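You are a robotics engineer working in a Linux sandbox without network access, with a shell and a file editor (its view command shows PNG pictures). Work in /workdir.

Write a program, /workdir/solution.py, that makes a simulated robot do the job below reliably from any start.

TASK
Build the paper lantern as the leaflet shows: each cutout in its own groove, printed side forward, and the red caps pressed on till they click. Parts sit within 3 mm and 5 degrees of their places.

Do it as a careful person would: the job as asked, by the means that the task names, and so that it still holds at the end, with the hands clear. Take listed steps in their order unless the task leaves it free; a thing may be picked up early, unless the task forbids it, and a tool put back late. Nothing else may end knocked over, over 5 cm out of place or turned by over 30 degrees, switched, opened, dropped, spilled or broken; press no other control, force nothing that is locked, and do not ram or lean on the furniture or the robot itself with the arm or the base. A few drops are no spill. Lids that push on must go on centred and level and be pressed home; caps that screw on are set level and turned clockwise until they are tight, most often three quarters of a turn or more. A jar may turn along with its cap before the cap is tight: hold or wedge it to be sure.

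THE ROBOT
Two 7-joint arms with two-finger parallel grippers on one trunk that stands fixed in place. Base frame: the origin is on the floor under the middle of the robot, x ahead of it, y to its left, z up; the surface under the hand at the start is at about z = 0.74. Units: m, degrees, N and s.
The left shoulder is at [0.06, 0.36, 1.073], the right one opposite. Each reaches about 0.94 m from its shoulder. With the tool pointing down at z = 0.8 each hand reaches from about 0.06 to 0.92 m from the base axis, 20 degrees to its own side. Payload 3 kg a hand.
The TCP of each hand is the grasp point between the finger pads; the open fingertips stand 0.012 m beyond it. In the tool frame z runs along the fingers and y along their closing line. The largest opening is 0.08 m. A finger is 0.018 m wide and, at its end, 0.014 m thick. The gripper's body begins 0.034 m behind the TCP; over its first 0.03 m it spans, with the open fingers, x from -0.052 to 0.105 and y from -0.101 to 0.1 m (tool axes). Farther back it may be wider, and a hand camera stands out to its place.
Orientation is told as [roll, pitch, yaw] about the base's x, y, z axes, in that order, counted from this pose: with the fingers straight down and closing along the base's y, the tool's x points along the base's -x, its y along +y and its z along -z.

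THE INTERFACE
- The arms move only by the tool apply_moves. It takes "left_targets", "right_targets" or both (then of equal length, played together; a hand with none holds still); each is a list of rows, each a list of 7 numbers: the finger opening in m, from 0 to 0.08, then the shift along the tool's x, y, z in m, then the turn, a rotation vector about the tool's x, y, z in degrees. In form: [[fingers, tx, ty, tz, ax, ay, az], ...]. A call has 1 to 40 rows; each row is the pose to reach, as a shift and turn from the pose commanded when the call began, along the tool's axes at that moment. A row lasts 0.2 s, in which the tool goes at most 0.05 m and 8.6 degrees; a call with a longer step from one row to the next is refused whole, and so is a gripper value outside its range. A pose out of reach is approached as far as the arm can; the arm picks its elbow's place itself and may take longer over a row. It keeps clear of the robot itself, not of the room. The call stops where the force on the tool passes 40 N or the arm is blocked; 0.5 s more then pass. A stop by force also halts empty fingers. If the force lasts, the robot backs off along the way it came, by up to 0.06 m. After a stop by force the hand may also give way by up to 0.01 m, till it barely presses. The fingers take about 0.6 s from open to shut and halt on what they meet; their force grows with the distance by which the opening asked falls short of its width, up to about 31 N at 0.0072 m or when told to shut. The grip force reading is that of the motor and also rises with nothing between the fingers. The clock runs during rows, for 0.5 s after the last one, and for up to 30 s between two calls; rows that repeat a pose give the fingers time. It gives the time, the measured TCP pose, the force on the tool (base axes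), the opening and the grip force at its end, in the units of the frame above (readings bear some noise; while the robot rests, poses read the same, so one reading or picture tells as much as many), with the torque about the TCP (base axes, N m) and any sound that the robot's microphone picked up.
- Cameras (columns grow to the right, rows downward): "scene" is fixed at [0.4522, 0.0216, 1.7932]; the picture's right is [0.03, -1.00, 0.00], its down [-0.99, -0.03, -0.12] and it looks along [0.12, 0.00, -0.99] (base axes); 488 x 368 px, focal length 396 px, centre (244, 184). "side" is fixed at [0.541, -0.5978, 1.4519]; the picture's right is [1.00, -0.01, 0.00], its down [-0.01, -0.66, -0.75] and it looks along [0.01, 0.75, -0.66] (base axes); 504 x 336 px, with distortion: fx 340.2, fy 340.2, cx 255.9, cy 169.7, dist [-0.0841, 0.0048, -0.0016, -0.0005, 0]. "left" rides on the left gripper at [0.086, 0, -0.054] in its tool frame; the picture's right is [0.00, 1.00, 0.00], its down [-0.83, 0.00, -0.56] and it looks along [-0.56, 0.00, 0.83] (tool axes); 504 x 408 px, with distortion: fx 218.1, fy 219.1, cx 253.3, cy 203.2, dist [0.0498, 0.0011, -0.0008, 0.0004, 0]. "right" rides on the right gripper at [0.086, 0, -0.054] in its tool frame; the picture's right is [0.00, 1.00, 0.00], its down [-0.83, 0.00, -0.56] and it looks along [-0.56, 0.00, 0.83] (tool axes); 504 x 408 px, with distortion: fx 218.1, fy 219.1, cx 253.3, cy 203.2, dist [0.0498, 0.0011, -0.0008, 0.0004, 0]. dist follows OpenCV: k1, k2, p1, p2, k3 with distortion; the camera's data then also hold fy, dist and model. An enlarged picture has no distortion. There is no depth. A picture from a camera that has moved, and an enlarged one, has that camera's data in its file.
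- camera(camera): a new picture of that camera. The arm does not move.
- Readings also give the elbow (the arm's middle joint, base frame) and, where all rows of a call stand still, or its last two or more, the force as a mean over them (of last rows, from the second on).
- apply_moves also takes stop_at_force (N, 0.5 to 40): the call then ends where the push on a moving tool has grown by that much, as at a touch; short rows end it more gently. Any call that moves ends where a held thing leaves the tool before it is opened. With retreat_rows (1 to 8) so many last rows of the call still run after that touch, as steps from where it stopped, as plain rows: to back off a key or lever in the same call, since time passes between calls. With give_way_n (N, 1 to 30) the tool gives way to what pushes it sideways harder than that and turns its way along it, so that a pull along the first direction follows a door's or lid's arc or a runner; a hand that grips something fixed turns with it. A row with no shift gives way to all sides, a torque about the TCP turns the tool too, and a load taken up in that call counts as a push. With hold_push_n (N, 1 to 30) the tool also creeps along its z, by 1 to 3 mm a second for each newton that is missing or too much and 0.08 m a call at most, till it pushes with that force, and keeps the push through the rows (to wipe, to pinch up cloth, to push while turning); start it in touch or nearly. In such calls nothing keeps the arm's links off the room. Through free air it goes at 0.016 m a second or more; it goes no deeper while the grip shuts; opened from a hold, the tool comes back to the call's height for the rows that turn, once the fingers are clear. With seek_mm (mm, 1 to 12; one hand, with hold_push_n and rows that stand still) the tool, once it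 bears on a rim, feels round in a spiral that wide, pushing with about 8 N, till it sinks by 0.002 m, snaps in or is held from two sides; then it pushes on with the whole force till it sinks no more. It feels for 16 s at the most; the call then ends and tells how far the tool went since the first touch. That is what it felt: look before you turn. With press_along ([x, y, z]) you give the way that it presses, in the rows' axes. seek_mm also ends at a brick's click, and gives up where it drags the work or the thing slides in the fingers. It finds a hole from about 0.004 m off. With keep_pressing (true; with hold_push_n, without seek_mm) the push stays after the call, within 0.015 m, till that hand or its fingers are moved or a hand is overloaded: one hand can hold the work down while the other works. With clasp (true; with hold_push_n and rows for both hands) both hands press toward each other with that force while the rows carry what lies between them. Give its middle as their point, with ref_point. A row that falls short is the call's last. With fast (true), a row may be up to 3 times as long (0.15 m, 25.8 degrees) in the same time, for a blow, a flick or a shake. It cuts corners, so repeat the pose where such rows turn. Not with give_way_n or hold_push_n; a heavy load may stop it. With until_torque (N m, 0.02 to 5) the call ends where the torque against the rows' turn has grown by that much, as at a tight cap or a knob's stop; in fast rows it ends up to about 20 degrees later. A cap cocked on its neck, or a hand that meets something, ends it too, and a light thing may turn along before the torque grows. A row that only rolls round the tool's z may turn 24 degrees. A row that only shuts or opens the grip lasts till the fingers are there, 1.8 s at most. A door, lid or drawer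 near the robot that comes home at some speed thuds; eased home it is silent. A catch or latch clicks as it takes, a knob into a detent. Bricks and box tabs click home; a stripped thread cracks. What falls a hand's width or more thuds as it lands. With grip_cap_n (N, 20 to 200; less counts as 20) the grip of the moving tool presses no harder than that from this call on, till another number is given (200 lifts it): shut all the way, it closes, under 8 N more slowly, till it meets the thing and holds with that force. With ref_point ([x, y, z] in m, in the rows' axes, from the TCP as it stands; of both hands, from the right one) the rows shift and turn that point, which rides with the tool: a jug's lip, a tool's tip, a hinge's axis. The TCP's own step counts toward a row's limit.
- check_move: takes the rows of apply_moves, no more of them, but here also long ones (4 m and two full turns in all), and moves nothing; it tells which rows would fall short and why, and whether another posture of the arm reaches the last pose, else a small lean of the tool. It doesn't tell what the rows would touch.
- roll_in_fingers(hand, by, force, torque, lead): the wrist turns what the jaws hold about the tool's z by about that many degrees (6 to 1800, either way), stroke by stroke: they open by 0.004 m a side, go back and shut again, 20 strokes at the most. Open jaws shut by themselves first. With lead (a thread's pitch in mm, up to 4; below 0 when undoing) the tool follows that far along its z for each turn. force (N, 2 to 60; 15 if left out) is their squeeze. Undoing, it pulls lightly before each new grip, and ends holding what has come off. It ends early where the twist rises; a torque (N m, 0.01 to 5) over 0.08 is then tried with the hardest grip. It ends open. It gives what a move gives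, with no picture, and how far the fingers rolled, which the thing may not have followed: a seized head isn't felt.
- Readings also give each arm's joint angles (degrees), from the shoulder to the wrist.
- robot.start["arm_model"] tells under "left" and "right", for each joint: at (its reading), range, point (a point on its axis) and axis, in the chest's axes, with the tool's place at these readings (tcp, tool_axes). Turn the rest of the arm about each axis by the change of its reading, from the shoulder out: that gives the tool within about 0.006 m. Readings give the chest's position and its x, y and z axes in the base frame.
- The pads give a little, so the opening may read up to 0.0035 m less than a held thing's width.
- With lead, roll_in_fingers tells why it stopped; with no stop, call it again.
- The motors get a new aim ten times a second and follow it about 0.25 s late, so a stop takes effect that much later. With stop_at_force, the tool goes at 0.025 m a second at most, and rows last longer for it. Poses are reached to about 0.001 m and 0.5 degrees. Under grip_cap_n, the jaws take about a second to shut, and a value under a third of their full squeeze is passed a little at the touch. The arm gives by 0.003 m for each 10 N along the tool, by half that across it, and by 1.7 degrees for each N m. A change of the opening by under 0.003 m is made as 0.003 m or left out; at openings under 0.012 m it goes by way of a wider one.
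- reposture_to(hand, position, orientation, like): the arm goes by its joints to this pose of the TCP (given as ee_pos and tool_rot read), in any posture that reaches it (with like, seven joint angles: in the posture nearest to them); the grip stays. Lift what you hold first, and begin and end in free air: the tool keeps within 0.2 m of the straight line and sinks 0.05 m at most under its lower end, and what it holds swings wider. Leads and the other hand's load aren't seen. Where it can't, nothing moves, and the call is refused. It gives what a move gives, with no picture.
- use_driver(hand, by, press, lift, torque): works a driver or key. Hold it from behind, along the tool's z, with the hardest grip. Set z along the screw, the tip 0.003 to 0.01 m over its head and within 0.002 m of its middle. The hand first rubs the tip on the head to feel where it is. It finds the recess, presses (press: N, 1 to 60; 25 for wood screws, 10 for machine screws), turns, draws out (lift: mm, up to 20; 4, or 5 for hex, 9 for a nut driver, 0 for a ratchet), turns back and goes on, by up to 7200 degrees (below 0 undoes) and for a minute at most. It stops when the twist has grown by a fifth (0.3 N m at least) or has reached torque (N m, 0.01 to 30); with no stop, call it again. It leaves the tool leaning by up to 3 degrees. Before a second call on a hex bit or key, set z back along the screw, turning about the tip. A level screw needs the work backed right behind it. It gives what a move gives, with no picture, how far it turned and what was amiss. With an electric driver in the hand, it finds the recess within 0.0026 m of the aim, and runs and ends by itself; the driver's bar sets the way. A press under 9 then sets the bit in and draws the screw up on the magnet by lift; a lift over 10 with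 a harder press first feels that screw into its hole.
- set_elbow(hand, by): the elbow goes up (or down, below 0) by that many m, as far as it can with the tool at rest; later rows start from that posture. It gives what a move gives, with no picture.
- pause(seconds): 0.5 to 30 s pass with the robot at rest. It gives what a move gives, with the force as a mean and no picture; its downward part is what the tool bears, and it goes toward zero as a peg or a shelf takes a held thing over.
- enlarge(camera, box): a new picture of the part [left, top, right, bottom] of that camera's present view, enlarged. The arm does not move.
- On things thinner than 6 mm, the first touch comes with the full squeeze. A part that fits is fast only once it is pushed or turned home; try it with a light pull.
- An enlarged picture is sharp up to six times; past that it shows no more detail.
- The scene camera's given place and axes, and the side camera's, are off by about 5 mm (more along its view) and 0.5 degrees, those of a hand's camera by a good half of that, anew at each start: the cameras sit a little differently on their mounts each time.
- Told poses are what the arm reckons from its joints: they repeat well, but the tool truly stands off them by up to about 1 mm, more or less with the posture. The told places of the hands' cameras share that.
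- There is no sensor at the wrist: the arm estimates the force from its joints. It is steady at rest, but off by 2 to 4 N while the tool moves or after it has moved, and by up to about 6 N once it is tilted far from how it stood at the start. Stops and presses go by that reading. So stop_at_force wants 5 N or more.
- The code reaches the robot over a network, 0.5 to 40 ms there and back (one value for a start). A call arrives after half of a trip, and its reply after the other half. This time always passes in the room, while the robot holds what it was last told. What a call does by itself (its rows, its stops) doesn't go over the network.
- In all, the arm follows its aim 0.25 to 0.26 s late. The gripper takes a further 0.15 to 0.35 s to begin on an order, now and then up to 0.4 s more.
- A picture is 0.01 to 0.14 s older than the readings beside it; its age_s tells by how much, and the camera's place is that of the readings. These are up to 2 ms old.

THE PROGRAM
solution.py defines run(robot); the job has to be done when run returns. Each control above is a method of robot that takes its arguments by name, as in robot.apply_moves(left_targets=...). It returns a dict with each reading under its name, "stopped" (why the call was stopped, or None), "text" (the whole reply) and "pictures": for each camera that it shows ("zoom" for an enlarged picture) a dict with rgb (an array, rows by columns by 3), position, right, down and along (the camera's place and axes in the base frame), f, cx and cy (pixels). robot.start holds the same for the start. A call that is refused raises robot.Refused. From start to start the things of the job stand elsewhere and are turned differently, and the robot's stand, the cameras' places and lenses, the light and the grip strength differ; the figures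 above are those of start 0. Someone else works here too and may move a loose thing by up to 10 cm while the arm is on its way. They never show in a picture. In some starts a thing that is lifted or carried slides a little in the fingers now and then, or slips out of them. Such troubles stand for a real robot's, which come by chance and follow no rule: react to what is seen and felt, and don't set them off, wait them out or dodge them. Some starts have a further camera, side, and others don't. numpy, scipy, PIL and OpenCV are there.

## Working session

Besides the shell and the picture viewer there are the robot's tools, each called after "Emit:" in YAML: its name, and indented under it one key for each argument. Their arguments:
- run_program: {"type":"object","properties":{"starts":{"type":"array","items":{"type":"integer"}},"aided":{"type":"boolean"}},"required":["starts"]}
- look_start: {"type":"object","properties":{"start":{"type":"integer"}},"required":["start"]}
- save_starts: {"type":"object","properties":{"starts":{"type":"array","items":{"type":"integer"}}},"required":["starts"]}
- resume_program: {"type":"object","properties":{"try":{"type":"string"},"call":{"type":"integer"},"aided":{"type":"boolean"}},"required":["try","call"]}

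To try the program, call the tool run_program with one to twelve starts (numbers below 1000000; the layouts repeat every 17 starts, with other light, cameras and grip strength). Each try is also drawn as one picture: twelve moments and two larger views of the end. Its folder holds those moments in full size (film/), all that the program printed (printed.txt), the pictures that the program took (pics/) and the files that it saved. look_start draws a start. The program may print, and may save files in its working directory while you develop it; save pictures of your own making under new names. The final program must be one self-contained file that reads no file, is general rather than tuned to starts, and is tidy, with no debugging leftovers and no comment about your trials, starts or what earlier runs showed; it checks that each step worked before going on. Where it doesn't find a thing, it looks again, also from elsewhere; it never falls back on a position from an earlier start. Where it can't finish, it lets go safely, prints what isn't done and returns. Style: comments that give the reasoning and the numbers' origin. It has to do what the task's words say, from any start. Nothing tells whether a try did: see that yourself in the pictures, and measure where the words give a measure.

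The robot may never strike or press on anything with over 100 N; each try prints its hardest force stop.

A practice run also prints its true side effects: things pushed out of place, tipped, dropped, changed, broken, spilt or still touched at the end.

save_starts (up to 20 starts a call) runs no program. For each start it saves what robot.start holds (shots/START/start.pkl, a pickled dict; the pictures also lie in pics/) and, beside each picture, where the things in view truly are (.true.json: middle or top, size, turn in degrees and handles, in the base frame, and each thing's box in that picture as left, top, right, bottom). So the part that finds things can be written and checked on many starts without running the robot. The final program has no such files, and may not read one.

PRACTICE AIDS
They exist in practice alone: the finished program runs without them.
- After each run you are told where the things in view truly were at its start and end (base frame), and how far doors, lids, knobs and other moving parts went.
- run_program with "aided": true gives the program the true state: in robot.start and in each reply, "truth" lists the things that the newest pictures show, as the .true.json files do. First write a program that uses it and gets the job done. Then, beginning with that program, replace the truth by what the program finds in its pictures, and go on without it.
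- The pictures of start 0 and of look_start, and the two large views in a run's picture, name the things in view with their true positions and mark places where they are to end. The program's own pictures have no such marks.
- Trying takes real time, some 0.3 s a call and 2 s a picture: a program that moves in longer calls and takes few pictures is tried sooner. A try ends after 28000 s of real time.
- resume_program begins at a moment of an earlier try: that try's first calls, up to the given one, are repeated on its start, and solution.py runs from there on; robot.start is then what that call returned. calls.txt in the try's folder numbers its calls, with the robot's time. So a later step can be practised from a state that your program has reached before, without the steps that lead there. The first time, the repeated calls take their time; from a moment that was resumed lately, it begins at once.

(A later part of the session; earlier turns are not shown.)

Emit:
run_program:
  starts: [112,113,114,115,116,117,118,119,120,121,122,123]

```text
start 112: the program ran to its end; ended at 898 s after 318 calls; force stops 0; side effects: none; picture: runs/034_start112/film.png
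truly, at the start (base frame, m): lantern frame middle [0.692, 0.12, 0.815], turned -90.0 degrees; gate cutout middle [0.785, -0.1, 0.806], turned -90.0 degrees; fir cutout middle [0.745, 0.34, 0.806], turned -90.0 degrees; village cutout middle [0.825, -0.1, 0.806], turned -90.0 degrees; forest cutout middle [0.825, 0.34, 0.806], turned -90.0 degrees; mountain cutout middle [0.745, -0.1, 0.806], turned -90.0 degrees; star cutout middle [0.787, 0.34, 0.806], turned -90.0 degrees; diffuser sheet middle [0.865, 0.34, 0.806], turned -90.0 degrees; roof frame middle [0.566, 0.349, 0.762], turned -154.0 degrees; battery tealight middle [0.472, -0.048, 0.759], turned -124.0 degrees; battery tealight middle [0.64, -0.069, 0.767], turned 146.0 degrees; pin cap middle [0.476, -0.182, 0.75], turned -9.0 degrees; pin cap middle [0.736, -0.268, 0.758], turned -101.0 degrees; project board middle [0.74, 0.12, 0.744], turned -90.0 degrees; card stand middle [0.805, 0.34, 0.764], turned -90.0 degrees; card stand middle [0.785, -0.1, 0.764], turned -90.0 degrees
truly, at the end (base frame, m): lantern frame middle [0.692, 0.12, 0.815], turned -90.0 degrees; gate cutout middle [0.785, -0.1, 0.806], turned -90.0 degrees; fir cutout middle [0.745, 0.34, 0.806], turned -90.0 degrees; village cutout middle [0.825, -0.1, 0.806], turned -90.0 degrees; forest cutout middle [0.825, 0.34, 0.806], turned -90.0 degrees; mountain cutout middle [0.745, -0.1, 0.806], turned -90.0 degrees; star cutout middle [0.787, 0.34, 0.806], turned -90.0 degrees; diffuser sheet middle [0.865, 0.34, 0.806], turned -90.0 degrees; roof frame middle [0.566, 0.349, 0.762], turned -154.0 degrees; battery tealight middle [0.556, -0.026, 0.759], turned -103.0 degrees; battery tealight middle [0.64, -0.069, 0.767], turned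 146.0 degrees; pin cap middle [0.476, -0.182, 0.75], turned -9.0 degrees; pin cap middle [0.736, -0.268, 0.758], turned -101.0 degrees; napkin middle [0.443, -0.619, 0.761], its own corners [[0.454, -0.574, 0.74], [0.497, -0.665, 0.747], [0.377, -0.732, 0.74], [0.33, -0.566, 0.74]], 35% lying open
A setback: the tealight slipped out of the fingers.
A setback: the tealight can't be found.
A setback: the tealight can't be found.
A setback: the tealight can't be found.
Stopping, since the tealight couldn't be built in. Not in place: tealight, tealight, diffuser, star, mountain, forest, village, fir, gate, roof, cap, cap.

start 113: the program ran to its end; ended at 567 s after 346 calls; force stops 0; side effects: none; picture: runs/034_start113/film.png
truly, at the start (base frame, m): lantern frame middle [0.545, 0.254, 0.815], turned 103.0 degrees; gate cutout middle [0.742, -0.05, 0.806], turned -90.0 degrees; fir cutout middle [0.703, 0.39, 0.806], turned -90.0 degrees; village cutout middle [0.782, -0.05, 0.806], turned -90.0 degrees; forest cutout middle [0.783, 0.39, 0.806], turned -90.0 degrees; mountain cutout middle [0.702, -0.05, 0.806], turned -90.0 degrees; star cutout middle [0.745, 0.39, 0.806], turned -90.0 degrees; diffuser sheet middle [0.823, 0.39, 0.806], turned -90.0 degrees; roof frame middle [0.56, 0.459, 0.763], turned 15.0 degrees; battery tealight middle [0.59, 0.052, 0.767], turned 167.0 degrees; battery tealight middle [0.561, -0.018, 0.767], turned 10.0 degrees; pin cap middle [0.561, -0.067, 0.758], turned 12.0 degrees; pin cap middle [0.746, -0.151, 0.758], turned 21.0 degrees; card stand middle [0.742, -0.05, 0.764], turned -90.0 degrees; project board middle [0.697, 0.17, 0.744], turned -90.0 degrees
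truly, at the end (base frame, m): lantern frame middle [0.546, 0.255, 0.815], turned 103.0 degrees; gate cutout middle [0.617, 0.272, 0.814], turned 103.0 degrees; fir cutout middle [0.603, 0.269, 0.814], turned 103.0 degrees; village cutout middle [0.588, 0.265, 0.814], turned 103.0 degrees; forest cutout middle [0.574, 0.261, 0.814], turned 103.0 degrees; mountain cutout middle [0.559, 0.257, 0.814], turned 103.0 degrees; star cutout middle [0.545, 0.254, 0.814], turned 103.0 degrees; diffuser sheet middle [0.53, 0.25, 0.814], turned 103.0 degrees; roof frame middle [0.573, 0.262, 0.882], turned 103.0 degrees; battery tealight middle [0.479, 0.283, 0.781], turned 70.0 degrees; battery tealight middle [0.498, 0.201, 0.781], turned 33.0 degrees; pin cap middle [0.555, 0.342, 0.883], turned 45.0 degrees; pin cap middle [0.593, 0.18, 0.883], turned 44.0 degrees; napkin middle [0.393, -0.569, 0.761], its own corners [[0.404, -0.524, 0.74], [0.447, -0.615, 0.747], [0.327, -0.682, 0.74], [0.28, -0.516, 0.74]], 35% lying open
The lantern is built.

start 114: the program ran to its end; ended at 497 s after 334 calls; force stops 0; side effects: none; picture: runs/034_start114/film.png
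truly, at the start (base frame, m): lantern frame middle [0.642, 0.17, 0.815], turned -90.0 degrees; gate cutout middle [0.735, -0.05, 0.806], turned -90.0 degrees; fir cutout middle [0.695, 0.39, 0.806], turned -90.0 degrees; village cutout middle [0.775, -0.05, 0.806], turned -90.0 degrees; forest cutout middle [0.775, 0.39, 0.806], turned -90.0 degrees; mountain cutout middle [0.695, -0.05, 0.806], turned -90.0 degrees; star cutout middle [0.737, 0.39, 0.806], turned -90.0 degrees; diffuser sheet middle [0.815, 0.39, 0.806], turned -90.0 degrees; roof frame middle [0.552, 0.435, 0.763], turned -105.0 degrees; battery tealight middle [0.62, -0.004, 0.767], turned -54.0 degrees; battery tealight middle [0.539, -0.052, 0.767], turned 58.0 degrees; pin cap middle [0.444, -0.027, 0.75], turned -49.0 degrees; pin cap middle [0.696, -0.189, 0.758], turned -145.0 degrees; card stand middle [0.735, -0.05, 0.764], turned -90.0 degrees
truly, at the end (base frame, m): lantern frame middle [0.642, 0.17, 0.815], turned -90.0 degrees; gate cutout middle [0.568, 0.171, 0.814], turned -90.0 degrees; fir cutout middle [0.583, 0.171, 0.814], turned -90.0 degrees; village cutout middle [0.598, 0.17, 0.814], turned -90.0 degrees; forest cutout middle [0.614, 0.171, 0.814], turned -90.0 degrees; mountain cutout middle [0.628, 0.17, 0.814], turned -90.0 degrees; star cutout middle [0.643, 0.17, 0.814], turned -90.0 degrees; diffuser sheet middle [0.659, 0.17, 0.814], turned -90.0 degrees; roof frame middle [0.613, 0.17, 0.882], turned -90.0 degrees; battery tealight middle [0.702, 0.128, 0.781], turned 124.0 degrees; battery tealight middle [0.701, 0.212, 0.781], turned 81.0 degrees; pin cap middle [0.613, 0.253, 0.883], turned -19.0 degrees; pin cap middle [0.613, 0.087, 0.883], turned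 -124.0 degrees; napkin middle [0.393, -0.569, 0.761], its own corners [[0.404, -0.524, 0.74], [0.447, -0.615, 0.747], [0.327, -0.682, 0.74], [0.28, -0.516, 0.74]], 35% lying open
The lantern is built.

start 115: the program ran to its end; ended at 509 s after 321 calls; force stops 0; side effects: none; picture: runs/034_start115/film.png
truly, at the start (base frame, m): lantern frame middle [0.596, 0.118, 0.815], turned 167.0 degrees; gate cutout middle [0.785, -0.15, 0.806], turned -90.0 degrees; fir cutout middle [0.745, 0.29, 0.806], turned -90.0 degrees; village cutout middle [0.825, -0.15, 0.806], turned -90.0 degrees; forest cutout middle [0.825, 0.29, 0.806], turned -90.0 degrees; mountain cutout middle [0.745, -0.15, 0.806], turned -90.0 degrees; star cutout middle [0.787, 0.29, 0.806], turned -90.0 degrees; diffuser sheet middle [0.865, 0.29, 0.806], turned -90.0 degrees; roof frame middle [0.563, 0.349, 0.762], turned 136.0 degrees; battery tealight middle [0.515, -0.152, 0.759], turned -104.0 degrees; battery tealight middle [0.611, -0.268, 0.767], turned -17.0 degrees; pin cap middle [0.609, -0.07, 0.758], turned -9.0 degrees; pin cap middle [0.796, -0.294, 0.758], turned 148.0 degrees; card stand middle [0.805, 0.29, 0.764], turned -90.0 degrees; project board middle [0.74, 0.07, 0.744], turned -90.0 degrees; card stand middle [0.785, -0.15, 0.764], turned -90.0 degrees
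truly, at the end (base frame, m): lantern frame middle [0.596, 0.118, 0.815], turned 167.0 degrees; gate cutout middle [0.612, 0.191, 0.814], turned 167.0 degrees; fir cutout middle [0.61, 0.176, 0.814], turned 167.0 degrees; village cutout middle [0.605, 0.161, 0.814], turned 167.0 degrees; forest cutout middle [0.603, 0.147, 0.814], turned 167.0 degrees; mountain cutout middle [0.598, 0.132, 0.814], turned 167.0 degrees; star cutout middle [0.596, 0.118, 0.814], turned 167.0 degrees; diffuser sheet middle [0.592, 0.103, 0.814], turned 167.0 degrees; roof frame middle [0.602, 0.147, 0.882], turned -13.0 degrees; battery tealight middle [0.542, 0.069, 0.781], turned -107.0 degrees; battery tealight middle [0.624, 0.053, 0.781], turned -60.0 degrees; pin cap middle [0.683, 0.128, 0.883], turned 7.0 degrees; pin cap middle [0.521, 0.165, 0.883], turned -165.0 degrees; napkin middle [0.443, -0.669, 0.761], its own corners [[0.454, -0.624, 0.74], [0.497, -0.715, 0.747], [0.377, -0.782, 0.74], [0.33, -0.616, 0.74]], 35% lying open
The lantern is built.

start 116: the program ran to its end; ended at 506 s after 337 calls; force stops 0; side effects: none; picture: runs/034_start116/film.png
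truly, at the start (base frame, m): lantern frame middle [0.642, 0.068, 0.815], turned -89.0 degrees; gate cutout middle [0.737, -0.151, 0.806], turned -89.0 degrees; fir cutout middle [0.692, 0.288, 0.806], turned -89.0 degrees; village cutout middle [0.777, -0.151, 0.806], turned -89.0 degrees; forest cutout middle [0.772, 0.289, 0.806], turned -89.0 degrees; mountain cutout middle [0.697, -0.152, 0.806], turned -89.0 degrees; star cutout middle [0.734, 0.289, 0.806], turned -89.0 degrees; diffuser sheet middle [0.812, 0.29, 0.806], turned -89.0 degrees; roof frame middle [0.519, 0.304, 0.762], turned -175.0 degrees; battery tealight middle [0.559, -0.086, 0.767], turned -83.0 degrees; battery tealight middle [0.454, -0.172, 0.759], turned 151.0 degrees; pin cap middle [0.536, -0.17, 0.758], turned -111.0 degrees; pin cap middle [0.692, -0.301, 0.758], turned -95.0 degrees; card stand middle [0.737, -0.151, 0.764], turned -89.0 degrees; card stand middle [0.752, 0.289, 0.764], turned -89.0 degrees; project board middle [0.69, 0.068, 0.744], turned -89.0 degrees
truly, at the end (base frame, m): lantern frame middle [0.642, 0.068, 0.815], turned -89.0 degrees; gate cutout middle [0.568, 0.067, 0.814], turned -89.0 degrees; fir cutout middle [0.583, 0.067, 0.814], turned -89.0 degrees; village cutout middle [0.598, 0.067, 0.814], turned -89.0 degrees; forest cutout middle [0.613, 0.068, 0.814], turned -89.0 degrees; mountain cutout middle [0.628, 0.068, 0.814], turned -89.0 degrees; star cutout middle [0.643, 0.067, 0.814], turned -89.0 degrees; diffuser sheet middle [0.658, 0.068, 0.814], turned -89.0 degrees; roof frame middle [0.613, 0.068, 0.882], turned 91.0 degrees; battery tealight middle [0.701, 0.026, 0.781], turned 158.0 degrees; battery tealight middle [0.701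, 0.11, 0.781], turned -178.0 degrees; pin cap middle [0.614, -0.016, 0.883], turned -100.0 degrees; pin cap middle [0.612, 0.15, 0.883], turned -56.0 degrees; napkin middle [0.393, -0.669, 0.761], its own corners [[0.404, -0.624, 0.74], [0.447, -0.715, 0.747], [0.327, -0.782, 0.74], [0.28, -0.616, 0.74]], 35% lying open
The lantern is built.

start 117: the program ran to its end; ended at 725 s after 389 calls; force stops 0; side effects: none; picture: runs/034_start117/film.png
truly, at the start (base frame, m): lantern frame middle [0.642, 0.12, 0.815], turned -90.0 degrees; gate cutout middle [0.735, -0.1, 0.806], turned -90.0 degrees; fir cutout middle [0.695, 0.34, 0.806], turned -90.0 degrees; village cutout middle [0.775, -0.1, 0.806], turned -90.0 degrees; forest cutout middle [0.775, 0.34, 0.806], turned -90.0 degrees; mountain cutout middle [0.695, -0.1, 0.806], turned -90.0 degrees; star cutout middle [0.737, 0.34, 0.806], turned -90.0 degrees; diffuser sheet middle [0.815, 0.34, 0.806], turned -90.0 degrees; roof frame middle [0.546, 0.39, 0.763], turned -116.0 degrees; battery tealight middle [0.607, -0.09, 0.767], turned -102.0 degrees; battery tealight middle [0.516, -0.167, 0.764], turned 28.0 degrees; pin cap middle [0.517, -0.098, 0.75], turned 105.0 degrees; pin cap middle [0.727, -0.213, 0.758], turned 143.0 degrees; project board middle [0.69, 0.12, 0.744], turned -90.0 degrees; card stand middle [0.735, -0.1, 0.764], turned -90.0 degrees; card stand middle [0.755, 0.34, 0.764], turned -90.0 degrees
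truly, at the end (base frame, m): lantern frame middle [0.642, 0.12, 0.815], turned -90.0 degrees; gate cutout middle [0.568, 0.121, 0.814], turned -90.0 degrees; fir cutout middle [0.583, 0.121, 0.814], turned -90.0 degrees; village cutout middle [0.598, 0.119, 0.814], turned -90.0 degrees; forest cutout middle [0.613, 0.121, 0.814], turned -90.0 degrees; mountain cutout middle [0.628, 0.121, 0.814], turned -90.0 degrees; star cutout middle [0.643, 0.12, 0.814], turned -90.0 degrees; diffuser sheet middle [0.658, 0.12, 0.814], turned -90.0 degrees; roof frame middle [0.613, 0.12, 0.882], turned -90.0 degrees; battery tealight middle [0.701, 0.162, 0.781], turned -152.0 degrees; battery tealight middle [0.701, 0.077, 0.781], turned 121.0 degrees; pin cap middle [0.502, -0.002, 0.749], turned 50.0 degrees; pin cap middle [0.613, 0.037, 0.883], turned 162.0 degrees; napkin middle [0.393, -0.619, 0.761], its own corners [[0.404, -0.574, 0.74], [0.447, -0.665, 0.747], [0.327, -0.732, 0.74], [0.28, -0.566, 0.74]], 35% lying open
A setback: the tealight slipped out of the fingers.
A setback: the village slipped out of the fingers.
A setback: the cap slipped out of the fingers.
A setback: neither hand can get hold of the cap.
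A setback: neither hand can get hold of the cap.
A setback: neither hand can get hold of the cap.
Stopping, since the cap couldn't be built in. Not in place: cap.

start 118: the program ran to its end; ended at 610 s after 392 calls; force stops 0; side effects: none; picture: runs/034_start118/film.png
truly, at the start (base frame, m): lantern frame middle [0.579, 0.107, 0.815], turned -86.0 degrees; gate cutout middle [0.735, -0.1, 0.806], turned -90.0 degrees; fir cutout middle [0.695, 0.34, 0.806], turned -90.0 degrees; village cutout middle [0.775, -0.1, 0.806], turned -90.0 degrees; forest cutout middle [0.775, 0.34, 0.806], turned -90.0 degrees; mountain cutout middle [0.695, -0.1, 0.806], turned -90.0 degrees; star cutout middle [0.737, 0.34, 0.806], turned -90.0 degrees; diffuser sheet middle [0.815, 0.34, 0.806], turned -90.0 degrees; roof frame middle [0.547, 0.341, 0.763], turned 118.0 degrees; battery tealight middle [0.534, -0.08, 0.767], turned -97.0 degrees; battery tealight middle [0.467, -0.205, 0.759], turned -82.0 degrees; pin cap middle [0.548, -0.034, 0.758], turned 32.0 degrees; pin cap middle [0.652, -0.233, 0.758], turned -149.0 degrees; card stand middle [0.735, -0.1, 0.764], turned -90.0 degrees; project board middle [0.69, 0.12, 0.744], turned -90.0 degrees; card stand middle [0.755, 0.34, 0.764], turned -90.0 degrees
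truly, at the end (base frame, m): lantern frame middle [0.579, 0.108, 0.815], turned -86.0 degrees; gate cutout middle [0.505, 0.102, 0.814], turned -86.0 degrees; fir cutout middle [0.52, 0.104, 0.814], turned -86.0 degrees; village cutout middle [0.535, 0.104, 0.814], turned -86.0 degrees; forest cutout middle [0.55, 0.105, 0.814], turned -86.0 degrees; mountain cutout middle [0.565, 0.106, 0.814], turned -86.0 degrees; star cutout middle [0.58, 0.107, 0.814], turned -86.0 degrees; diffuser sheet middle [0.595, 0.108, 0.814], turned -86.0 degrees; roof frame middle [0.55, 0.106, 0.882], turned 94.0 degrees; battery tealight middle [0.642, 0.07, 0.781], turned 28.0 degrees; battery tealight middle [0.635, 0.153, 0.781], turned -48.0 degrees; pin cap middle [0.556, 0.023, 0.883], turned 17.0 degrees; pin cap middle [0.544, 0.188, 0.883], turned -114.0 degrees; napkin middle [0.393, -0.619, 0.761], its own corners [[0.404, -0.574, 0.74], [0.447, -0.665, 0.747], [0.327, -0.732, 0.74], [0.28, -0.566, 0.74]], 35% lying open
A setback: the tealight slipped out of the fingers.
A setback: the diffuser caught 86 mm short of its seat.
A setback: the fir caught 88 mm short of its seat.
The lantern is built.

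start 119: the program ran to its end; ended at 549 s after 353 calls; force stops 0; side effects: none; picture: runs/034_start119/film.png
truly, at the start (base frame, m): lantern frame middle [0.642, 0.12, 0.815], turned -90.0 degrees; gate cutout middle [0.735, -0.1, 0.806], turned -90.0 degrees; fir cutout middle [0.695, 0.34, 0.806], turned -90.0 degrees; village cutout middle [0.775, -0.1, 0.806], turned -90.0 degrees; forest cutout middle [0.775, 0.34, 0.806], turned -90.0 degrees; mountain cutout middle [0.695, -0.1, 0.806], turned -90.0 degrees; star cutout middle [0.737, 0.34, 0.806], turned -90.0 degrees; diffuser sheet middle [0.815, 0.34, 0.806], turned -90.0 degrees; roof frame middle [0.534, 0.344, 0.763], turned 159.0 degrees; battery tealight middle [0.537, -0.193, 0.767], turned -117.0 degrees; battery tealight middle [0.6, -0.16, 0.767], turned 60.0 degrees; pin cap middle [0.549, -0.063, 0.758], turned -24.0 degrees; pin cap middle [0.699, -0.225, 0.758], turned 92.0 degrees; card stand middle [0.735, -0.1, 0.764], turned -90.0 degrees
truly, at the end (base frame, m): lantern frame middle [0.642, 0.12, 0.815], turned -90.0 degrees; gate cutout middle [0.568, 0.119, 0.814], turned -90.0 degrees; fir cutout middle [0.583, 0.12, 0.814], turned -90.0 degrees; village cutout middle [0.598, 0.119, 0.814], turned -90.0 degrees; forest cutout middle [0.613, 0.12, 0.814], turned -90.0 degrees; mountain cutout middle [0.628, 0.12, 0.814], turned -90.0 degrees; star cutout middle [0.644, 0.12, 0.814], turned -90.0 degrees; diffuser sheet middle [0.658, 0.12, 0.814], turned -90.0 degrees; roof frame middle [0.613, 0.12, 0.882], turned -90.0 degrees; battery tealight middle [0.702, 0.078, 0.781], turned -97.0 degrees; battery tealight middle [0.702, 0.162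, 0.781], turned 20.0 degrees; pin cap middle [0.613, 0.203, 0.883], turned 5.0 degrees; pin cap middle [0.613, 0.037, 0.883], turned 110.0 degrees; napkin middle [0.393, -0.619, 0.761], its own corners [[0.403, -0.575, 0.74], [0.446, -0.665, 0.747], [0.327, -0.732, 0.74], [0.28, -0.566, 0.74]], 35% lying open
A setback: the forest caught 87 mm short of its seat.
A setback: the cap isn't where it was.
The lantern is built.

start 120: the program ran to its end; ended at 484 s after 325 calls; force stops 0; side effects: none; picture: runs/034_start120/film.png
truly, at the start (base frame, m): lantern frame middle [0.595, 0.012, 0.815], turned -17.0 degrees; gate cutout middle [0.73, -0.2, 0.806], turned -90.0 degrees; fir cutout middle [0.691, 0.24, 0.806], turned -90.0 degrees; village cutout middle [0.77, -0.2, 0.806], turned -90.0 degrees; forest cutout middle [0.771, 0.24, 0.806], turned -90.0 degrees; mountain cutout middle [0.69, -0.2, 0.806], turned -90.0 degrees; star cutout middle [0.733, 0.24, 0.806], turned -90.0 degrees; diffuser sheet middle [0.811, 0.239, 0.806], turned -90.0 degrees; roof frame middle [0.543, 0.32, 0.763], turned -88.0 degrees; battery tealight middle [0.532, -0.236, 0.767], turned -143.0 degrees; battery tealight middle [0.527, -0.322, 0.767], turned 3.0 degrees; pin cap middle [0.6, -0.265, 0.758], turned -164.0 degrees; pin cap middle [0.648, -0.261, 0.758], turned -103.0 degrees; project board middle [0.685, 0.02, 0.744], turned -90.0 degrees; card stand middle [0.751, 0.24, 0.764], turned -90.0 degrees; card stand middle [0.73, -0.2, 0.764], turned -90.0 degrees
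truly, at the end (base frame, m): lantern frame middle [0.595, 0.012, 0.815], turned -17.0 degrees; gate cutout middle [0.574, -0.059, 0.814], turned -17.0 degrees; fir cutout middle [0.578, -0.044, 0.814], turned -17.0 degrees; village cutout middle [0.583, -0.03, 0.814], turned -17.0 degrees; forest cutout middle [0.587, -0.016, 0.814], turned -17.0 degrees; mountain cutout middle [0.592, -0.002, 0.814], turned -17.0 degrees; star cutout middle [0.595, 0.013, 0.814], turned -17.0 degrees; diffuser sheet middle [0.6, 0.027, 0.814], turned -17.0 degrees; roof frame middle [0.587, -0.016, 0.882], turned 163.0 degrees; battery tealight middle [0.653, 0.057, 0.781], turned -100.0 degrees; battery tealight middle [0.573, 0.082, 0.781], turned 56.0 degrees; pin cap middle [0.507, 0.009, 0.883], turned -129.0 degrees; pin cap middle [0.666, -0.04, 0.883], turned -60.0 degrees
The lantern is built.

start 121: the program ran to its end; ended at 519 s after 329 calls; force stops 0; side effects: none; picture: runs/034_start121/film.png
truly, at the start (base frame, m): lantern frame middle [0.543, 0.064, 0.815], turned 92.0 degrees; gate cutout middle [0.735, -0.2, 0.806], turned -90.0 degrees; fir cutout middle [0.695, 0.24, 0.806], turned -90.0 degrees; village cutout middle [0.775, -0.2, 0.806], turned -90.0 degrees; forest cutout middle [0.775, 0.24, 0.806], turned -90.0 degrees; mountain cutout middle [0.695, -0.2, 0.806], turned -90.0 degrees; star cutout middle [0.737, 0.24, 0.806], turned -90.0 degrees; diffuser sheet middle [0.815, 0.24, 0.806], turned -90.0 degrees; roof frame middle [0.532, 0.287, 0.763], turned -3.0 degrees; battery tealight middle [0.41, -0.123, 0.759], turned -51.0 degrees; battery tealight middle [0.395, -0.23, 0.759], turned 116.0 degrees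; pin cap middle [0.578, -0.151, 0.758], turned 81.0 degrees; pin cap middle [0.659, -0.327, 0.758], turned -2.0 degrees; card stand middle [0.755, 0.24, 0.764], turned -90.0 degrees; project board middle [0.69, 0.02, 0.744], turned -90.0 degrees; card stand middle [0.735, -0.2, 0.764], turned -90.0 degrees
truly, at the end (base frame, m): lantern frame middle [0.543, 0.064, 0.815], turned 92.0 degrees; gate cutout middle [0.617, 0.066, 0.814], turned 92.0 degrees; fir cutout middle [0.602, 0.066, 0.814], turned 92.0 degrees; village cutout middle [0.587, 0.065, 0.814], turned 92.0 degrees; forest cutout middle [0.572, 0.066, 0.814], turned 92.0 degrees; mountain cutout middle [0.558, 0.065, 0.814], turned 92.0 degrees; star cutout middle [0.542, 0.064, 0.814], turned 92.0 degrees; diffuser sheet middle [0.527, 0.063, 0.814], turned 92.0 degrees; roof frame middle [0.573, 0.065, 0.882], turned 92.0 degrees; battery tealight middle [0.486, 0.021, 0.781], turned 0.0 degrees; battery tealight middle [0.483, 0.104, 0.781], turned 128.0 degrees; pin cap middle [0.57, 0.148, 0.883], turned 133.0 degrees; pin cap middle [0.575, -0.018, 0.883], turned 28.0 degrees
The lantern is built.

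start 122: the program ran to its end; ended at 480 s after 318 calls; force stops 0; side effects: none; picture: runs/034_start122/film.png
truly, at the start (base frame, m): lantern frame middle [0.594, 0.042, 0.815], turned -89.0 degrees; gate cutout middle [0.735, -0.2, 0.806], turned -90.0 degrees; fir cutout middle [0.695, 0.24, 0.806], turned -90.0 degrees; village cutout middle [0.775, -0.2, 0.806], turned -90.0 degrees; forest cutout middle [0.775, 0.24, 0.806], turned -90.0 degrees; mountain cutout middle [0.695, -0.2, 0.806], turned -90.0 degrees; star cutout middle [0.737, 0.24, 0.806], turned -90.0 degrees; diffuser sheet middle [0.815, 0.24, 0.806], turned -90.0 degrees; roof frame middle [0.537, 0.258, 0.763], turned 62.0 degrees; battery tealight middle [0.558, -0.145, 0.767], turned -134.0 degrees; battery tealight middle [0.539, -0.208, 0.767], turned 62.0 degrees; pin cap middle [0.61, -0.213, 0.758], turned 1.0 degrees; pin cap middle [0.653, -0.292, 0.758], turned -139.0 degrees; card stand middle [0.755, 0.24, 0.764], turned -90.0 degrees; project board middle [0.69, 0.02, 0.744], turned -90.0 degrees; card stand middle [0.735, -0.2, 0.764], turned -90.0 degrees
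truly, at the end (base frame, m): lantern frame middle [0.594, 0.043, 0.815], turned -90.0 degrees; gate cutout middle [0.521, 0.041, 0.814], turned -90.0 degrees; fir cutout middle [0.535, 0.043, 0.814], turned -89.0 degrees; village cutout middle [0.55, 0.042, 0.814], turned -90.0 degrees; forest cutout middle [0.566, 0.042, 0.814], turned -89.0 degrees; mountain cutout middle [0.58, 0.043, 0.814], turned -90.0 degrees; star cutout middle [0.595, 0.043, 0.814], turned -89.0 degrees; diffuser sheet middle [0.61, 0.043, 0.814], turned -90.0 degrees; roof frame middle [0.565, 0.043, 0.882], turned -89.0 degrees; battery tealight middle [0.653, 0.085, 0.781], turned -164.0 degrees; battery tealight middle [0.654, 0.002, 0.781], turned 102.0 degrees; pin cap middle [0.566, -0.041, 0.883], turned 20.0 degrees; pin cap middle [0.565, 0.125, 0.883], turned -100.0 degrees
The lantern is built.

start 123: the program ran to its end; ended at 512 s after 331 calls; force stops 0; side effects: none; picture: runs/034_start123/film.png
truly, at the start (base frame, m): lantern frame middle [0.677, 0.063, 0.815], turned -112.0 degrees; gate cutout middle [0.785, -0.15, 0.806], turned -90.0 degrees; fir cutout middle [0.745, 0.29, 0.806], turned -90.0 degrees; village cutout middle [0.825, -0.15, 0.806], turned -90.0 degrees; forest cutout middle [0.825, 0.29, 0.806], turned -90.0 degrees; mountain cutout middle [0.745, -0.15, 0.806], turned -90.0 degrees; star cutout middle [0.787, 0.29, 0.806], turned -90.0 degrees; diffuser sheet middle [0.865, 0.29, 0.806], turned -90.0 degrees; roof frame middle [0.606, 0.298, 0.763], turned -99.0 degrees; battery tealight middle [0.567, -0.146, 0.764], turned -126.0 degrees; battery tealight middle [0.649, -0.259, 0.767], turned 94.0 degrees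; pin cap middle [0.595, -0.096, 0.758], turned -115.0 degrees; pin cap middle [0.867, -0.229, 0.758], turned -80.0 degrees; card stand middle [0.805, 0.29, 0.764], turned -90.0 degrees; project board middle [0.74, 0.07, 0.744], turned -90.0 degrees
truly, at the end (base frame, m): lantern frame middle [0.677, 0.064, 0.815], turned -112.0 degrees; gate cutout middle [0.608, 0.091, 0.814], turned -112.0 degrees; fir cutout middle [0.623, 0.086, 0.814], turned -112.0 degrees; village cutout middle [0.637, 0.08, 0.814], turned -112.0 degrees; forest cutout middle [0.651, 0.075, 0.814], turned -112.0 degrees; mountain cutout middle [0.664, 0.069, 0.814], turned -112.0 degrees; star cutout middle [0.678, 0.062, 0.814], turned -112.0 degrees; diffuser sheet middle [0.692, 0.057, 0.814], turned -112.0 degrees; roof frame middle [0.651, 0.075, 0.882], turned -112.0 degrees; battery tealight middle [0.748, 0.08, 0.781], turned -97.0 degrees; battery tealight middle [0.717, 0.003, 0.781], turned -118.0 degrees; pin cap middle [0.619, -0.002, 0.883], turned -119.0 degrees; pin cap middle [0.681, 0.151, 0.883], turned 27.0 degrees; napkin middle [0.443, -0.669, 0.761], its own corners [[0.453, -0.625, 0.74], [0.496, -0.715, 0.747], [0.377, -0.782, 0.74], [0.33, -0.616, 0.74]], 35% lying open
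The lantern is built.
```

```bash
cd /workdir; grep -n "TROUBLE\|hunt\|find_again\|plan " runs/034_start112/log.txt | cut -c1-200 | head -50; awk '/TROUBLE/{c++} c==1' runs/034_start112/log.txt | grep -v "apply\|repos\|set_e" | cut -c1-170 | head -60
```

```text
92: 67 123.8 plan tealight left grasp [0.0 0.0 21.6] lean 8 width 36.9 odd False tool tilt 8 cpu 3.8
109: 79 151.2 TROUBLE the tealight slipped out of the fingers
110: 79 151.2 find_again tealight 
116: 87 162.8   hunt [82, 84, 87] tealight [752 -63 818]99 [735 -87 760]115 [760 -49 797]123 cpu 5.5
122: 95 185.3   hunt [89, 92, 95] tealight [798 -90 790]132 [804 -87 810]19 [769 -92 788]78 cpu 5.6
182:105 216.4   hunt [97, 101, 105] tealight [785 -104 761]132 [769 -123 794]120 [740 -107 757]134 cpu 6.2
242:115 249.9   hunt [107, 111, 115] tealight [803 -86 778]118 [791 -47 804]66 [786 -78 804]95 cpu 6.0
300:123 278.1   hunt [117, 120, 123] tealight [863 -212 930]91 [878 -218 919]91 [932 -147 789]168 cpu 5.6
304:129 292.4   hunt [125, 127, 129] tealight [904 -167 838]109 [908 -159 814]172 [923 -149 798]175 cpu 6.1
362:136 321.3   hunt [117, 120, 123, 133, 136] tealight [866 -221 895]99 [878 -206 883]167 [477 -45 760]9 cpu 8.8
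369:145 345.8   hunt [139, 141, 145] tealight [472 -71 715]75 [512 -34 718]49 [475 -16 714]75 cpu 5.7
427:152 369.5   hunt [117, 120, 123, 133, 136, 149, 152] tealight [881 -193 840]170 [864 -221 895]98 [927 -151 790]176 cpu 11.0
431:158 390.0   hunt [154, 156, 158] tealight [903 -169 843]111 [918 -165 822]174 [917 -154 805]171 cpu 5.5
487:162 410.0 TROUBLE the tealight can't be found
488:162 410.0 find_again tealight 
493:169 419.5   hunt [164, 166, 169] tealight [730 -93 771]150 [750 -63 816]100 [759 -46 797]108 cpu 5.0
497:175 434.0   hunt [171, 173, 175] tealight [785 -97 775]134 [747 -110 763]76 [749 -87 756]73 cpu 6.5
556:184 465.0   hunt [177, 180, 184] tealight [796 -92 791]128 [772 -88 782]160 [764 -78 809]113 cpu 6.2
616:194 497.7   hunt [186, 190, 194] tealight [801 -84 781]129 [780 -87 792]46 [772 -60 791]106 cpu 5.7
674:202 525.8   hunt [196, 199, 202] tealight [862 -214 932]93 [747 84 748]49 [743 163 747]35 cpu 5.6
680:210 546.4   hunt [204, 208, 210] tealight [729 69 742]128 [720 40 748]22 [760 39 739]48 cpu 5.2
736:216 564.5   hunt [212, 214, 216] tealight [776 179 728]47 [758 165 731]87 [765 196 735]28 cpu 5.0
792:221 582.8   hunt [196, 199, 202, 218, 221] tealight [865 -221 896]99 [876 -206 884]169 [476 -44 762]6 cpu 8.9
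799:230 607.5   hunt [224, 226, 230] tealight [506 -54 715]20 [461 -82 720]58 [509 -33 716]31 cpu 5.2
857:237 631.3   hunt [196, 199, 202, 218, 221, 234, 237] tealight [879 -195 844]167 [869 -219 892]101 [927 -149 787]172 cpu 13.1
861:243 654.0   hunt [239, 241, 243] tealight [903 -168 839]109 [912 -160 814]167 [472 -48 760]1 cpu 5.7
917:247 674.9 TROUBLE the tealight can't be found
918:247 674.9 find_again tealight 
923:254 684.2   hunt [249, 251, 254] tealight [732 -94 766]112 [754 -60 810]116 [761 -48 794]118 cpu 5.2
927:260 699.1   hunt [256, 258, 260] tealight [738 -114 759]118 [765 -106 789]155 [751 78 781]0 cpu 6.5
987:270 731.7   hunt [262, 266, 270] tealight [801 -83 782]129 [743 -86 785]50 [776 -67 802]130 cpu 6.0
1047:280 764.1   hunt [272, 276, 280] tealight [802 -84 781]132 [781 -49 788]151 [472 -48 760]1 cpu 6.1
1105:288 792.4   hunt [282, 285, 288] tealight [863 -214 931]91 [871 -218 912]167 [932 -147 788]168 cpu 4.9
1109:294 805.6   hunt [290, 292, 294] tealight [905 -167 838]110 [915 -164 821]176 [922 -149 795]174 cpu 6.0
1167:301 833.2   hunt [282, 285, 288, 298, 301] tealight [865 -222 897]97 [879 -206 885]167 [886 -195 864]101 cpu 8.9
1172:307 853.8   hunt [282, 285, 288, 298, 301, 304, 307] tealight [881 -195 841]168 [865 -222 895]96 [929 -150 789]175 cpu 14.0
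1176:313 876.3   hunt [309, 311, 313] tealight [904 -169 841]110 [922 -163 820]176 [923 -154 802]173 cpu 5.6
1232:317 896.0 TROUBLE the tealight can't be found
1233:317 896.0 TROUBLE the tealight couldn't be built in
 79 151.2 TROUBLE the tealight slipped out of the fingers
 79 151.2 find_again tealight 
 87 162.8   hunt [82, 84, 87] tealight [752 -63 818]99 [735 -87 760]115 [760 -49 797]123 cpu 5.5
 95 185.3   hunt [89, 92, 95] tealight [798 -90 790]132 [804 -87 810]19 [769 -92 788]78 cpu 5.6
 95 185.3   fit [89, 92, 95] tealight 0.12/247 moved [2.6 0.8 -1.5][2.7 -5.5 -18.4] at [794.8 -86.2 782.9] -18.6 tilt 6.1
 95 185.3   fit [89, 92, 95] tealight 0.29/246 moved [7.1 5.8 0.7][3.7 -12.7 -6.6] at [799.3 -81.3 785.1] -7.2 tilt 13.2
 95 185.3   fit [89, 92, 95] tealight 0.17/188 moved [3.9 -0.5 1.0][-1.9 -14.3 -8.4] at [796.2 -86.5 806.1] 8.3 tilt 165.6
 95 185.3   fit [89, 92, 95] tealight 0.27/180 moved [5.7 -2.2 3.3][-5.1 5.2 -21.0] at [797.9 -84.8 803.8] 21.3 tilt 172.8
 95 185.3   fit [89, 92, 95] tealight 0.14/243 moved [1.5 -0.7 -0.8][-0.3 -3.2 -8.0] at [793.8 -79.0 786.7] -7.9 tilt 44.6
 95 185.3   fit [89, 92, 95] tealight 0.23/251 moved [6.4 5.4 -4.4][8.8 -11.9 -16.3] at [798.6 -72.1 788.4] -19.7 tilt 53.2
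 95 185.3   fit [89, 92, 95] tealight 0.14/244 moved [0.1 0.3 1.1][0.9 -0.4 -10.7] at [787.0 -81.7 788.7] 37.2 tilt 45.9
 95 185.3   fit [89, 92, 95] tealight 0.21/234 moved [8.9 1.1 4.7][-5.4 -5.3 30.0] at [794.7 -76.9 791.8] 64.8 tilt 41.6
 95 185.3   fit [89, 92, 95] tealight 0.18/235 moved [-1.1 -3.5 1.3][-8.3 4.2 5.9] at [787.6 -88.1 786.1] 97.2 tilt 36.6
 95 185.3   fit [89, 92, 95] tealight 0.20/231 moved [3.2 -13.5 0.5][-15.9 7.0 16.7] at [794.1 -83.8 778.4] 107.6 tilt 28.6
 95 185.3   fit [89, 92, 95] tealight 0.14/263 moved [-1.1 0.0 0.5][1.6 3.0 0.8] at [787.6 -93.3 788.0] 137.7 tilt 46.6
 95 185.3   fit [89, 92, 95] tealight 0.20/238 moved [-8.2 -5.0 2.5][-2.0 19.0 8.4] at [796.1 -94.8 785.9] 154.4 tilt 44.8
 95 185.3   fit [89, 92, 95] tealight 0.17/237 moved [-2.7 -1.6 -0.5][-4.8 6.9 4.7] at [794.9 -94.3 786.2] -171.8 tilt 40.4
 95 185.3   fit [89, 92, 95] tealight 0.29/231 moved [-9.7 -5.9 -3.2][-4.4 20.2 9.3] at [802.0 -93.1 781.3] -159.3 tilt 42.7
 95 185.3   fit [89, 92, 95] tealight 0.21/255 moved [-2.1 -0.8 -2.1][-2.1 3.8 1.3] at [800.0 -91.9 785.7] -131.4 tilt 43.0
 95 185.3   fit [89, 92, 95] tealight 0.28/269 moved [-7.4 5.1 5.2][7.9 5.2 -1.0] at [803.1 -87.4 794.9] -131.8 tilt 53.1
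 95 185.3   fit [89, 92, 95] tealight 0.17/241 moved [-0.4 -0.6 -2.8][-4.7 -0.5 -0.2] at [801.8 -86.6 785.3] -90.5 tilt 40.3
 95 185.3   fit [89, 92, 95] tealight 0.23/254 moved [-6.9 0.5 -5.0][-5.8 -2.3 -44.2] at [804.1 -80.1 784.5] -127.1 tilt 38.9
 95 185.3   fit [89, 92, 95] tealight 0.25/245 moved [-0.5 0.5 -0.5][-0.0 2.0 -11.0] at [798.1 -80.6 787.7] -51.4 tilt 45.2
 95 185.3   fit [89, 92, 95] tealight 0.23/260 moved [-3.7 5.3 -4.0][9.1 11.7 -22.4] at [799.9 -74.1 788.6] -51.0 tilt 56.8
 95 185.3   fit [89, 92, 95] tealight 0.16/226 moved [1.5 1.4 0.6][2.4 1.2 24.1] at [793.7 -76.3 797.1] 0.7 tilt 92.0
 95 185.3   fit [89, 92, 95] tealight 0.31/256 moved [6.5 -2.7 -3.5][-25.8 1.2 50.9] at [798.8 -72.2 793.0] 17.6 tilt 67.1
 95 185.3   fit [89, 92, 95] tealight 0.17/239 moved [-1.0 -2.5 1.1][-3.3 7.3 4.2] at [784.3 -80.5 793.2] 52.5 tilt 86.5
 95 185.3   fit [89, 92, 95] tealight 0.24/230 moved [6.3 3.6 0.5][12.9 2.9 -6.7] at [789.0 -74.9 799.3] 48.7 tilt 103.1
 95 185.3   fit [89, 92, 95] tealight 0.35/232 moved [0.2 1.7 0.6][-2.3 1.9 -0.8] at [781.5 -86.8 797.5] 91.8 tilt 87.8
 95 185.3   fit [89, 92, 95] tealight 0.36/251 moved [5.5 2.6 -0.1][-3.3 1.7 45.9] at [780.8 -81.5 798.4] 94.0 tilt 86.4
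 95 185.3   fit [89, 92, 95] tealight 0.16/243 moved [1.5 -1.8 0.6][-0.0 -6.0 -10.4] at [783.6 -93.6 793.9] 129.0 tilt 89.4
 95 185.3   fit [89, 92, 95] tealight 0.19/209 moved [-3.2 0.9 2.4][11.1 -0.9 -37.3] at [788.2 -95.7 796.6] 138.3 tilt 100.0
 95 185.3   fit [89, 92, 95] tealight 0.23/240 moved [-2.6 1.1 0.2][0.5 4.7 -34.1] at [794.8 -98.2 796.8] -174.5 tilt 91.8
 95 185.3   fit [89, 92, 95] tealight 0.22/264 moved [-6.6 5.4 3.2][1.9 14.7 33.7] at [798.9 -95.2 801.1] -164.0 tilt 87.6
 95 185.3   fit [89, 92, 95] tealight 0.15/253 moved [-1.7 -0.3 -1.4][1.1 1.3 -14.1] at [802.5 -94.9 795.5] -133.5 tilt 91.2
 95 185.3   fit [89, 92, 95] tealight 0.21/242 moved [-5.7 -4.0 -3.7][3.6 2.6 -32.4] at [806.9 -93.6 791.7] -130.9 tilt 94.1
 95 185.3   fit [89, 92, 95] tealight 0.27/264 moved [-1.0 0.7 0.6][-2.0 1.8 -8.8] at [803.0 -86.0 796.4] -88.4 tilt 88.2
 95 185.3   fit [89, 92, 95] tealight 0.25/260 moved [-1.0 0.9 0.7][-0.7 2.9 31.7] at [802.9 -86.1 796.6] -86.5 tilt 88.5
 95 185.3   fit [89, 92, 95] tealight 0.20/235 moved [0.7 0.4 -2.4][1.4 0.6 -3.9] at [802.5 -77.8 796.1] -44.3 tilt 91.4
 95 185.3   fit [89, 92, 95] tealight 0.26/222 moved [2.8 -6.3 -6.0][0.1 -1.0 26.5] at [806.5 -76.7 789.4] -46.1 tilt 90.3
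 95 185.3   fit [89, 92, 95] tealight 0.26/190 moved [3.6 -1.5 1.9][0.8 -2.7 -9.2] at [795.9 -79.3 801.4] 4.7 tilt 135.5
 95 185.3   fit [89, 92, 95] tealight 0.22/172 moved [6.9 -7.3 7.5][14.8 -0.6 19.0] at [799.2 -79.2 793.3] -15.6 tilt 149.6
 95 185.3   fit [89, 92, 95] tealight 0.21/194 moved [0.7 0.4 3.0][5.9 5.7 -8.4] at [788.7 -82.6 801.9] 55.0 tilt 141.0
 95 185.3   fit [89, 92, 95] tealight 0.23/191 moved [8.8 -2.3 4.6][11.6 2.8 -28.8] at [793.9 -76.3 798.9] 69.7 tilt 146.8
 95 185.3   fit [89, 92, 95] tealight 0.15/183 moved [0.1 1.6 2.0][8.5 1.5 -1.0] at [786.8 -87.0 803.5] 91.8 tilt 143.5
 95 185.3   fit [89, 92, 95] tealight 0.33/186 moved [8.1 -2.2 7.9][-26.2 -6.9 14.6] at [788.2 -78.9 796.6] 76.4 tilt 109.4
 95 185.3   fit [89, 92, 95] tealight 0.18/201 moved [-1.4 1.2 -0.5][1.8 5.5 1.9] at [787.9 -93.3 804.9] 137.4 tilt 136.4
 95 185.3   fit [89, 92, 95] tealight 0.24/196 moved [-5.0 8.6 7.3][17.8 22.8 18.5] at [798.0 -88.3 804.7] 133.2 tilt 141.5
 95 185.3   fit [89, 92, 95] tealight 0.19/192 moved [-2.5 1.1 1.0][7.9 1.7 18.5] at [794.7 -93.6 803.8] 167.0 tilt 142.4
 95 185.3   fit [89, 92, 95] tealight 0.24/203 moved [-6.1 8.3 0.0][4.6 7.8 -14.6] at [798.4 -89.2 809.6] -164.0 tilt 140.0
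 95 185.3   fit [89, 92, 95] tealight 0.18/203 moved [-2.1 -1.6 0.4][2.9 1.8 -5.0] at [800.1 -91.9 802.4] -130.1 tilt 138.0
 95 185.3   fit [89, 92, 95] tealight 0.27/217 moved [-6.7 5.1 1.6][13.9 6.3 -33.0] at [799.4 -84.7 806.3] -104.4 tilt 149.8
 95 185.3   fit [89, 92, 95] tealight 0.25/208 moved [0.2 -3.6 -0.3][4.8 -2.9 -4.0] at [803.1 -87.2 801.4] -89.0 tilt 139.6
 95 185.3   fit [89, 92, 95] tealight 0.30/187 moved [1.4 -11.8 3.9][14.6 -8.5 -17.8] at [805.9 -88.5 792.6] -80.8 tilt 146.7
 95 185.3   fit [89, 92, 95] tealight 0.22/207 moved [2.1 -1.3 -0.4][2.9 -0.6 -1.4] at [800.2 -82.0 803.1] -44.4 tilt 137.8
 95 185.3   fit [89, 92, 95] tealight 0.27/177 moved [8.2 -1.8 4.9][27.3 -15.8 33.5] at [802.2 -88.7 799.0] -81.6 tilt 164.0
105 216.4   hunt [97, 101, 105] tealight [785 -104 761]132 [769 -123 794]120 [740 -107 757]134 cpu 6.2
105 216.4   fit [97, 101, 105] tealight 0.17/191 moved [1.7 -0.5 -1.0][-0.1 -7.0 -11.6] at [781.9 -101.4 754.6] -11.6 tilt 7.0
105 216.4   fit [97, 101, 105] tealight 0.20/279 moved [-15.8 -2.0 -3.1][-2.6 25.1 -8.6] at [764.4 -102.9 752.5] -9.7 tilt 25.2
105 216.4   fit [97, 101, 105] tealight 0.10/176 moved [2.1 1.1 2.6][4.4 -8.8 -12.9] at [782.3 -101.9 775.7] 13.4 tilt 170.2
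```

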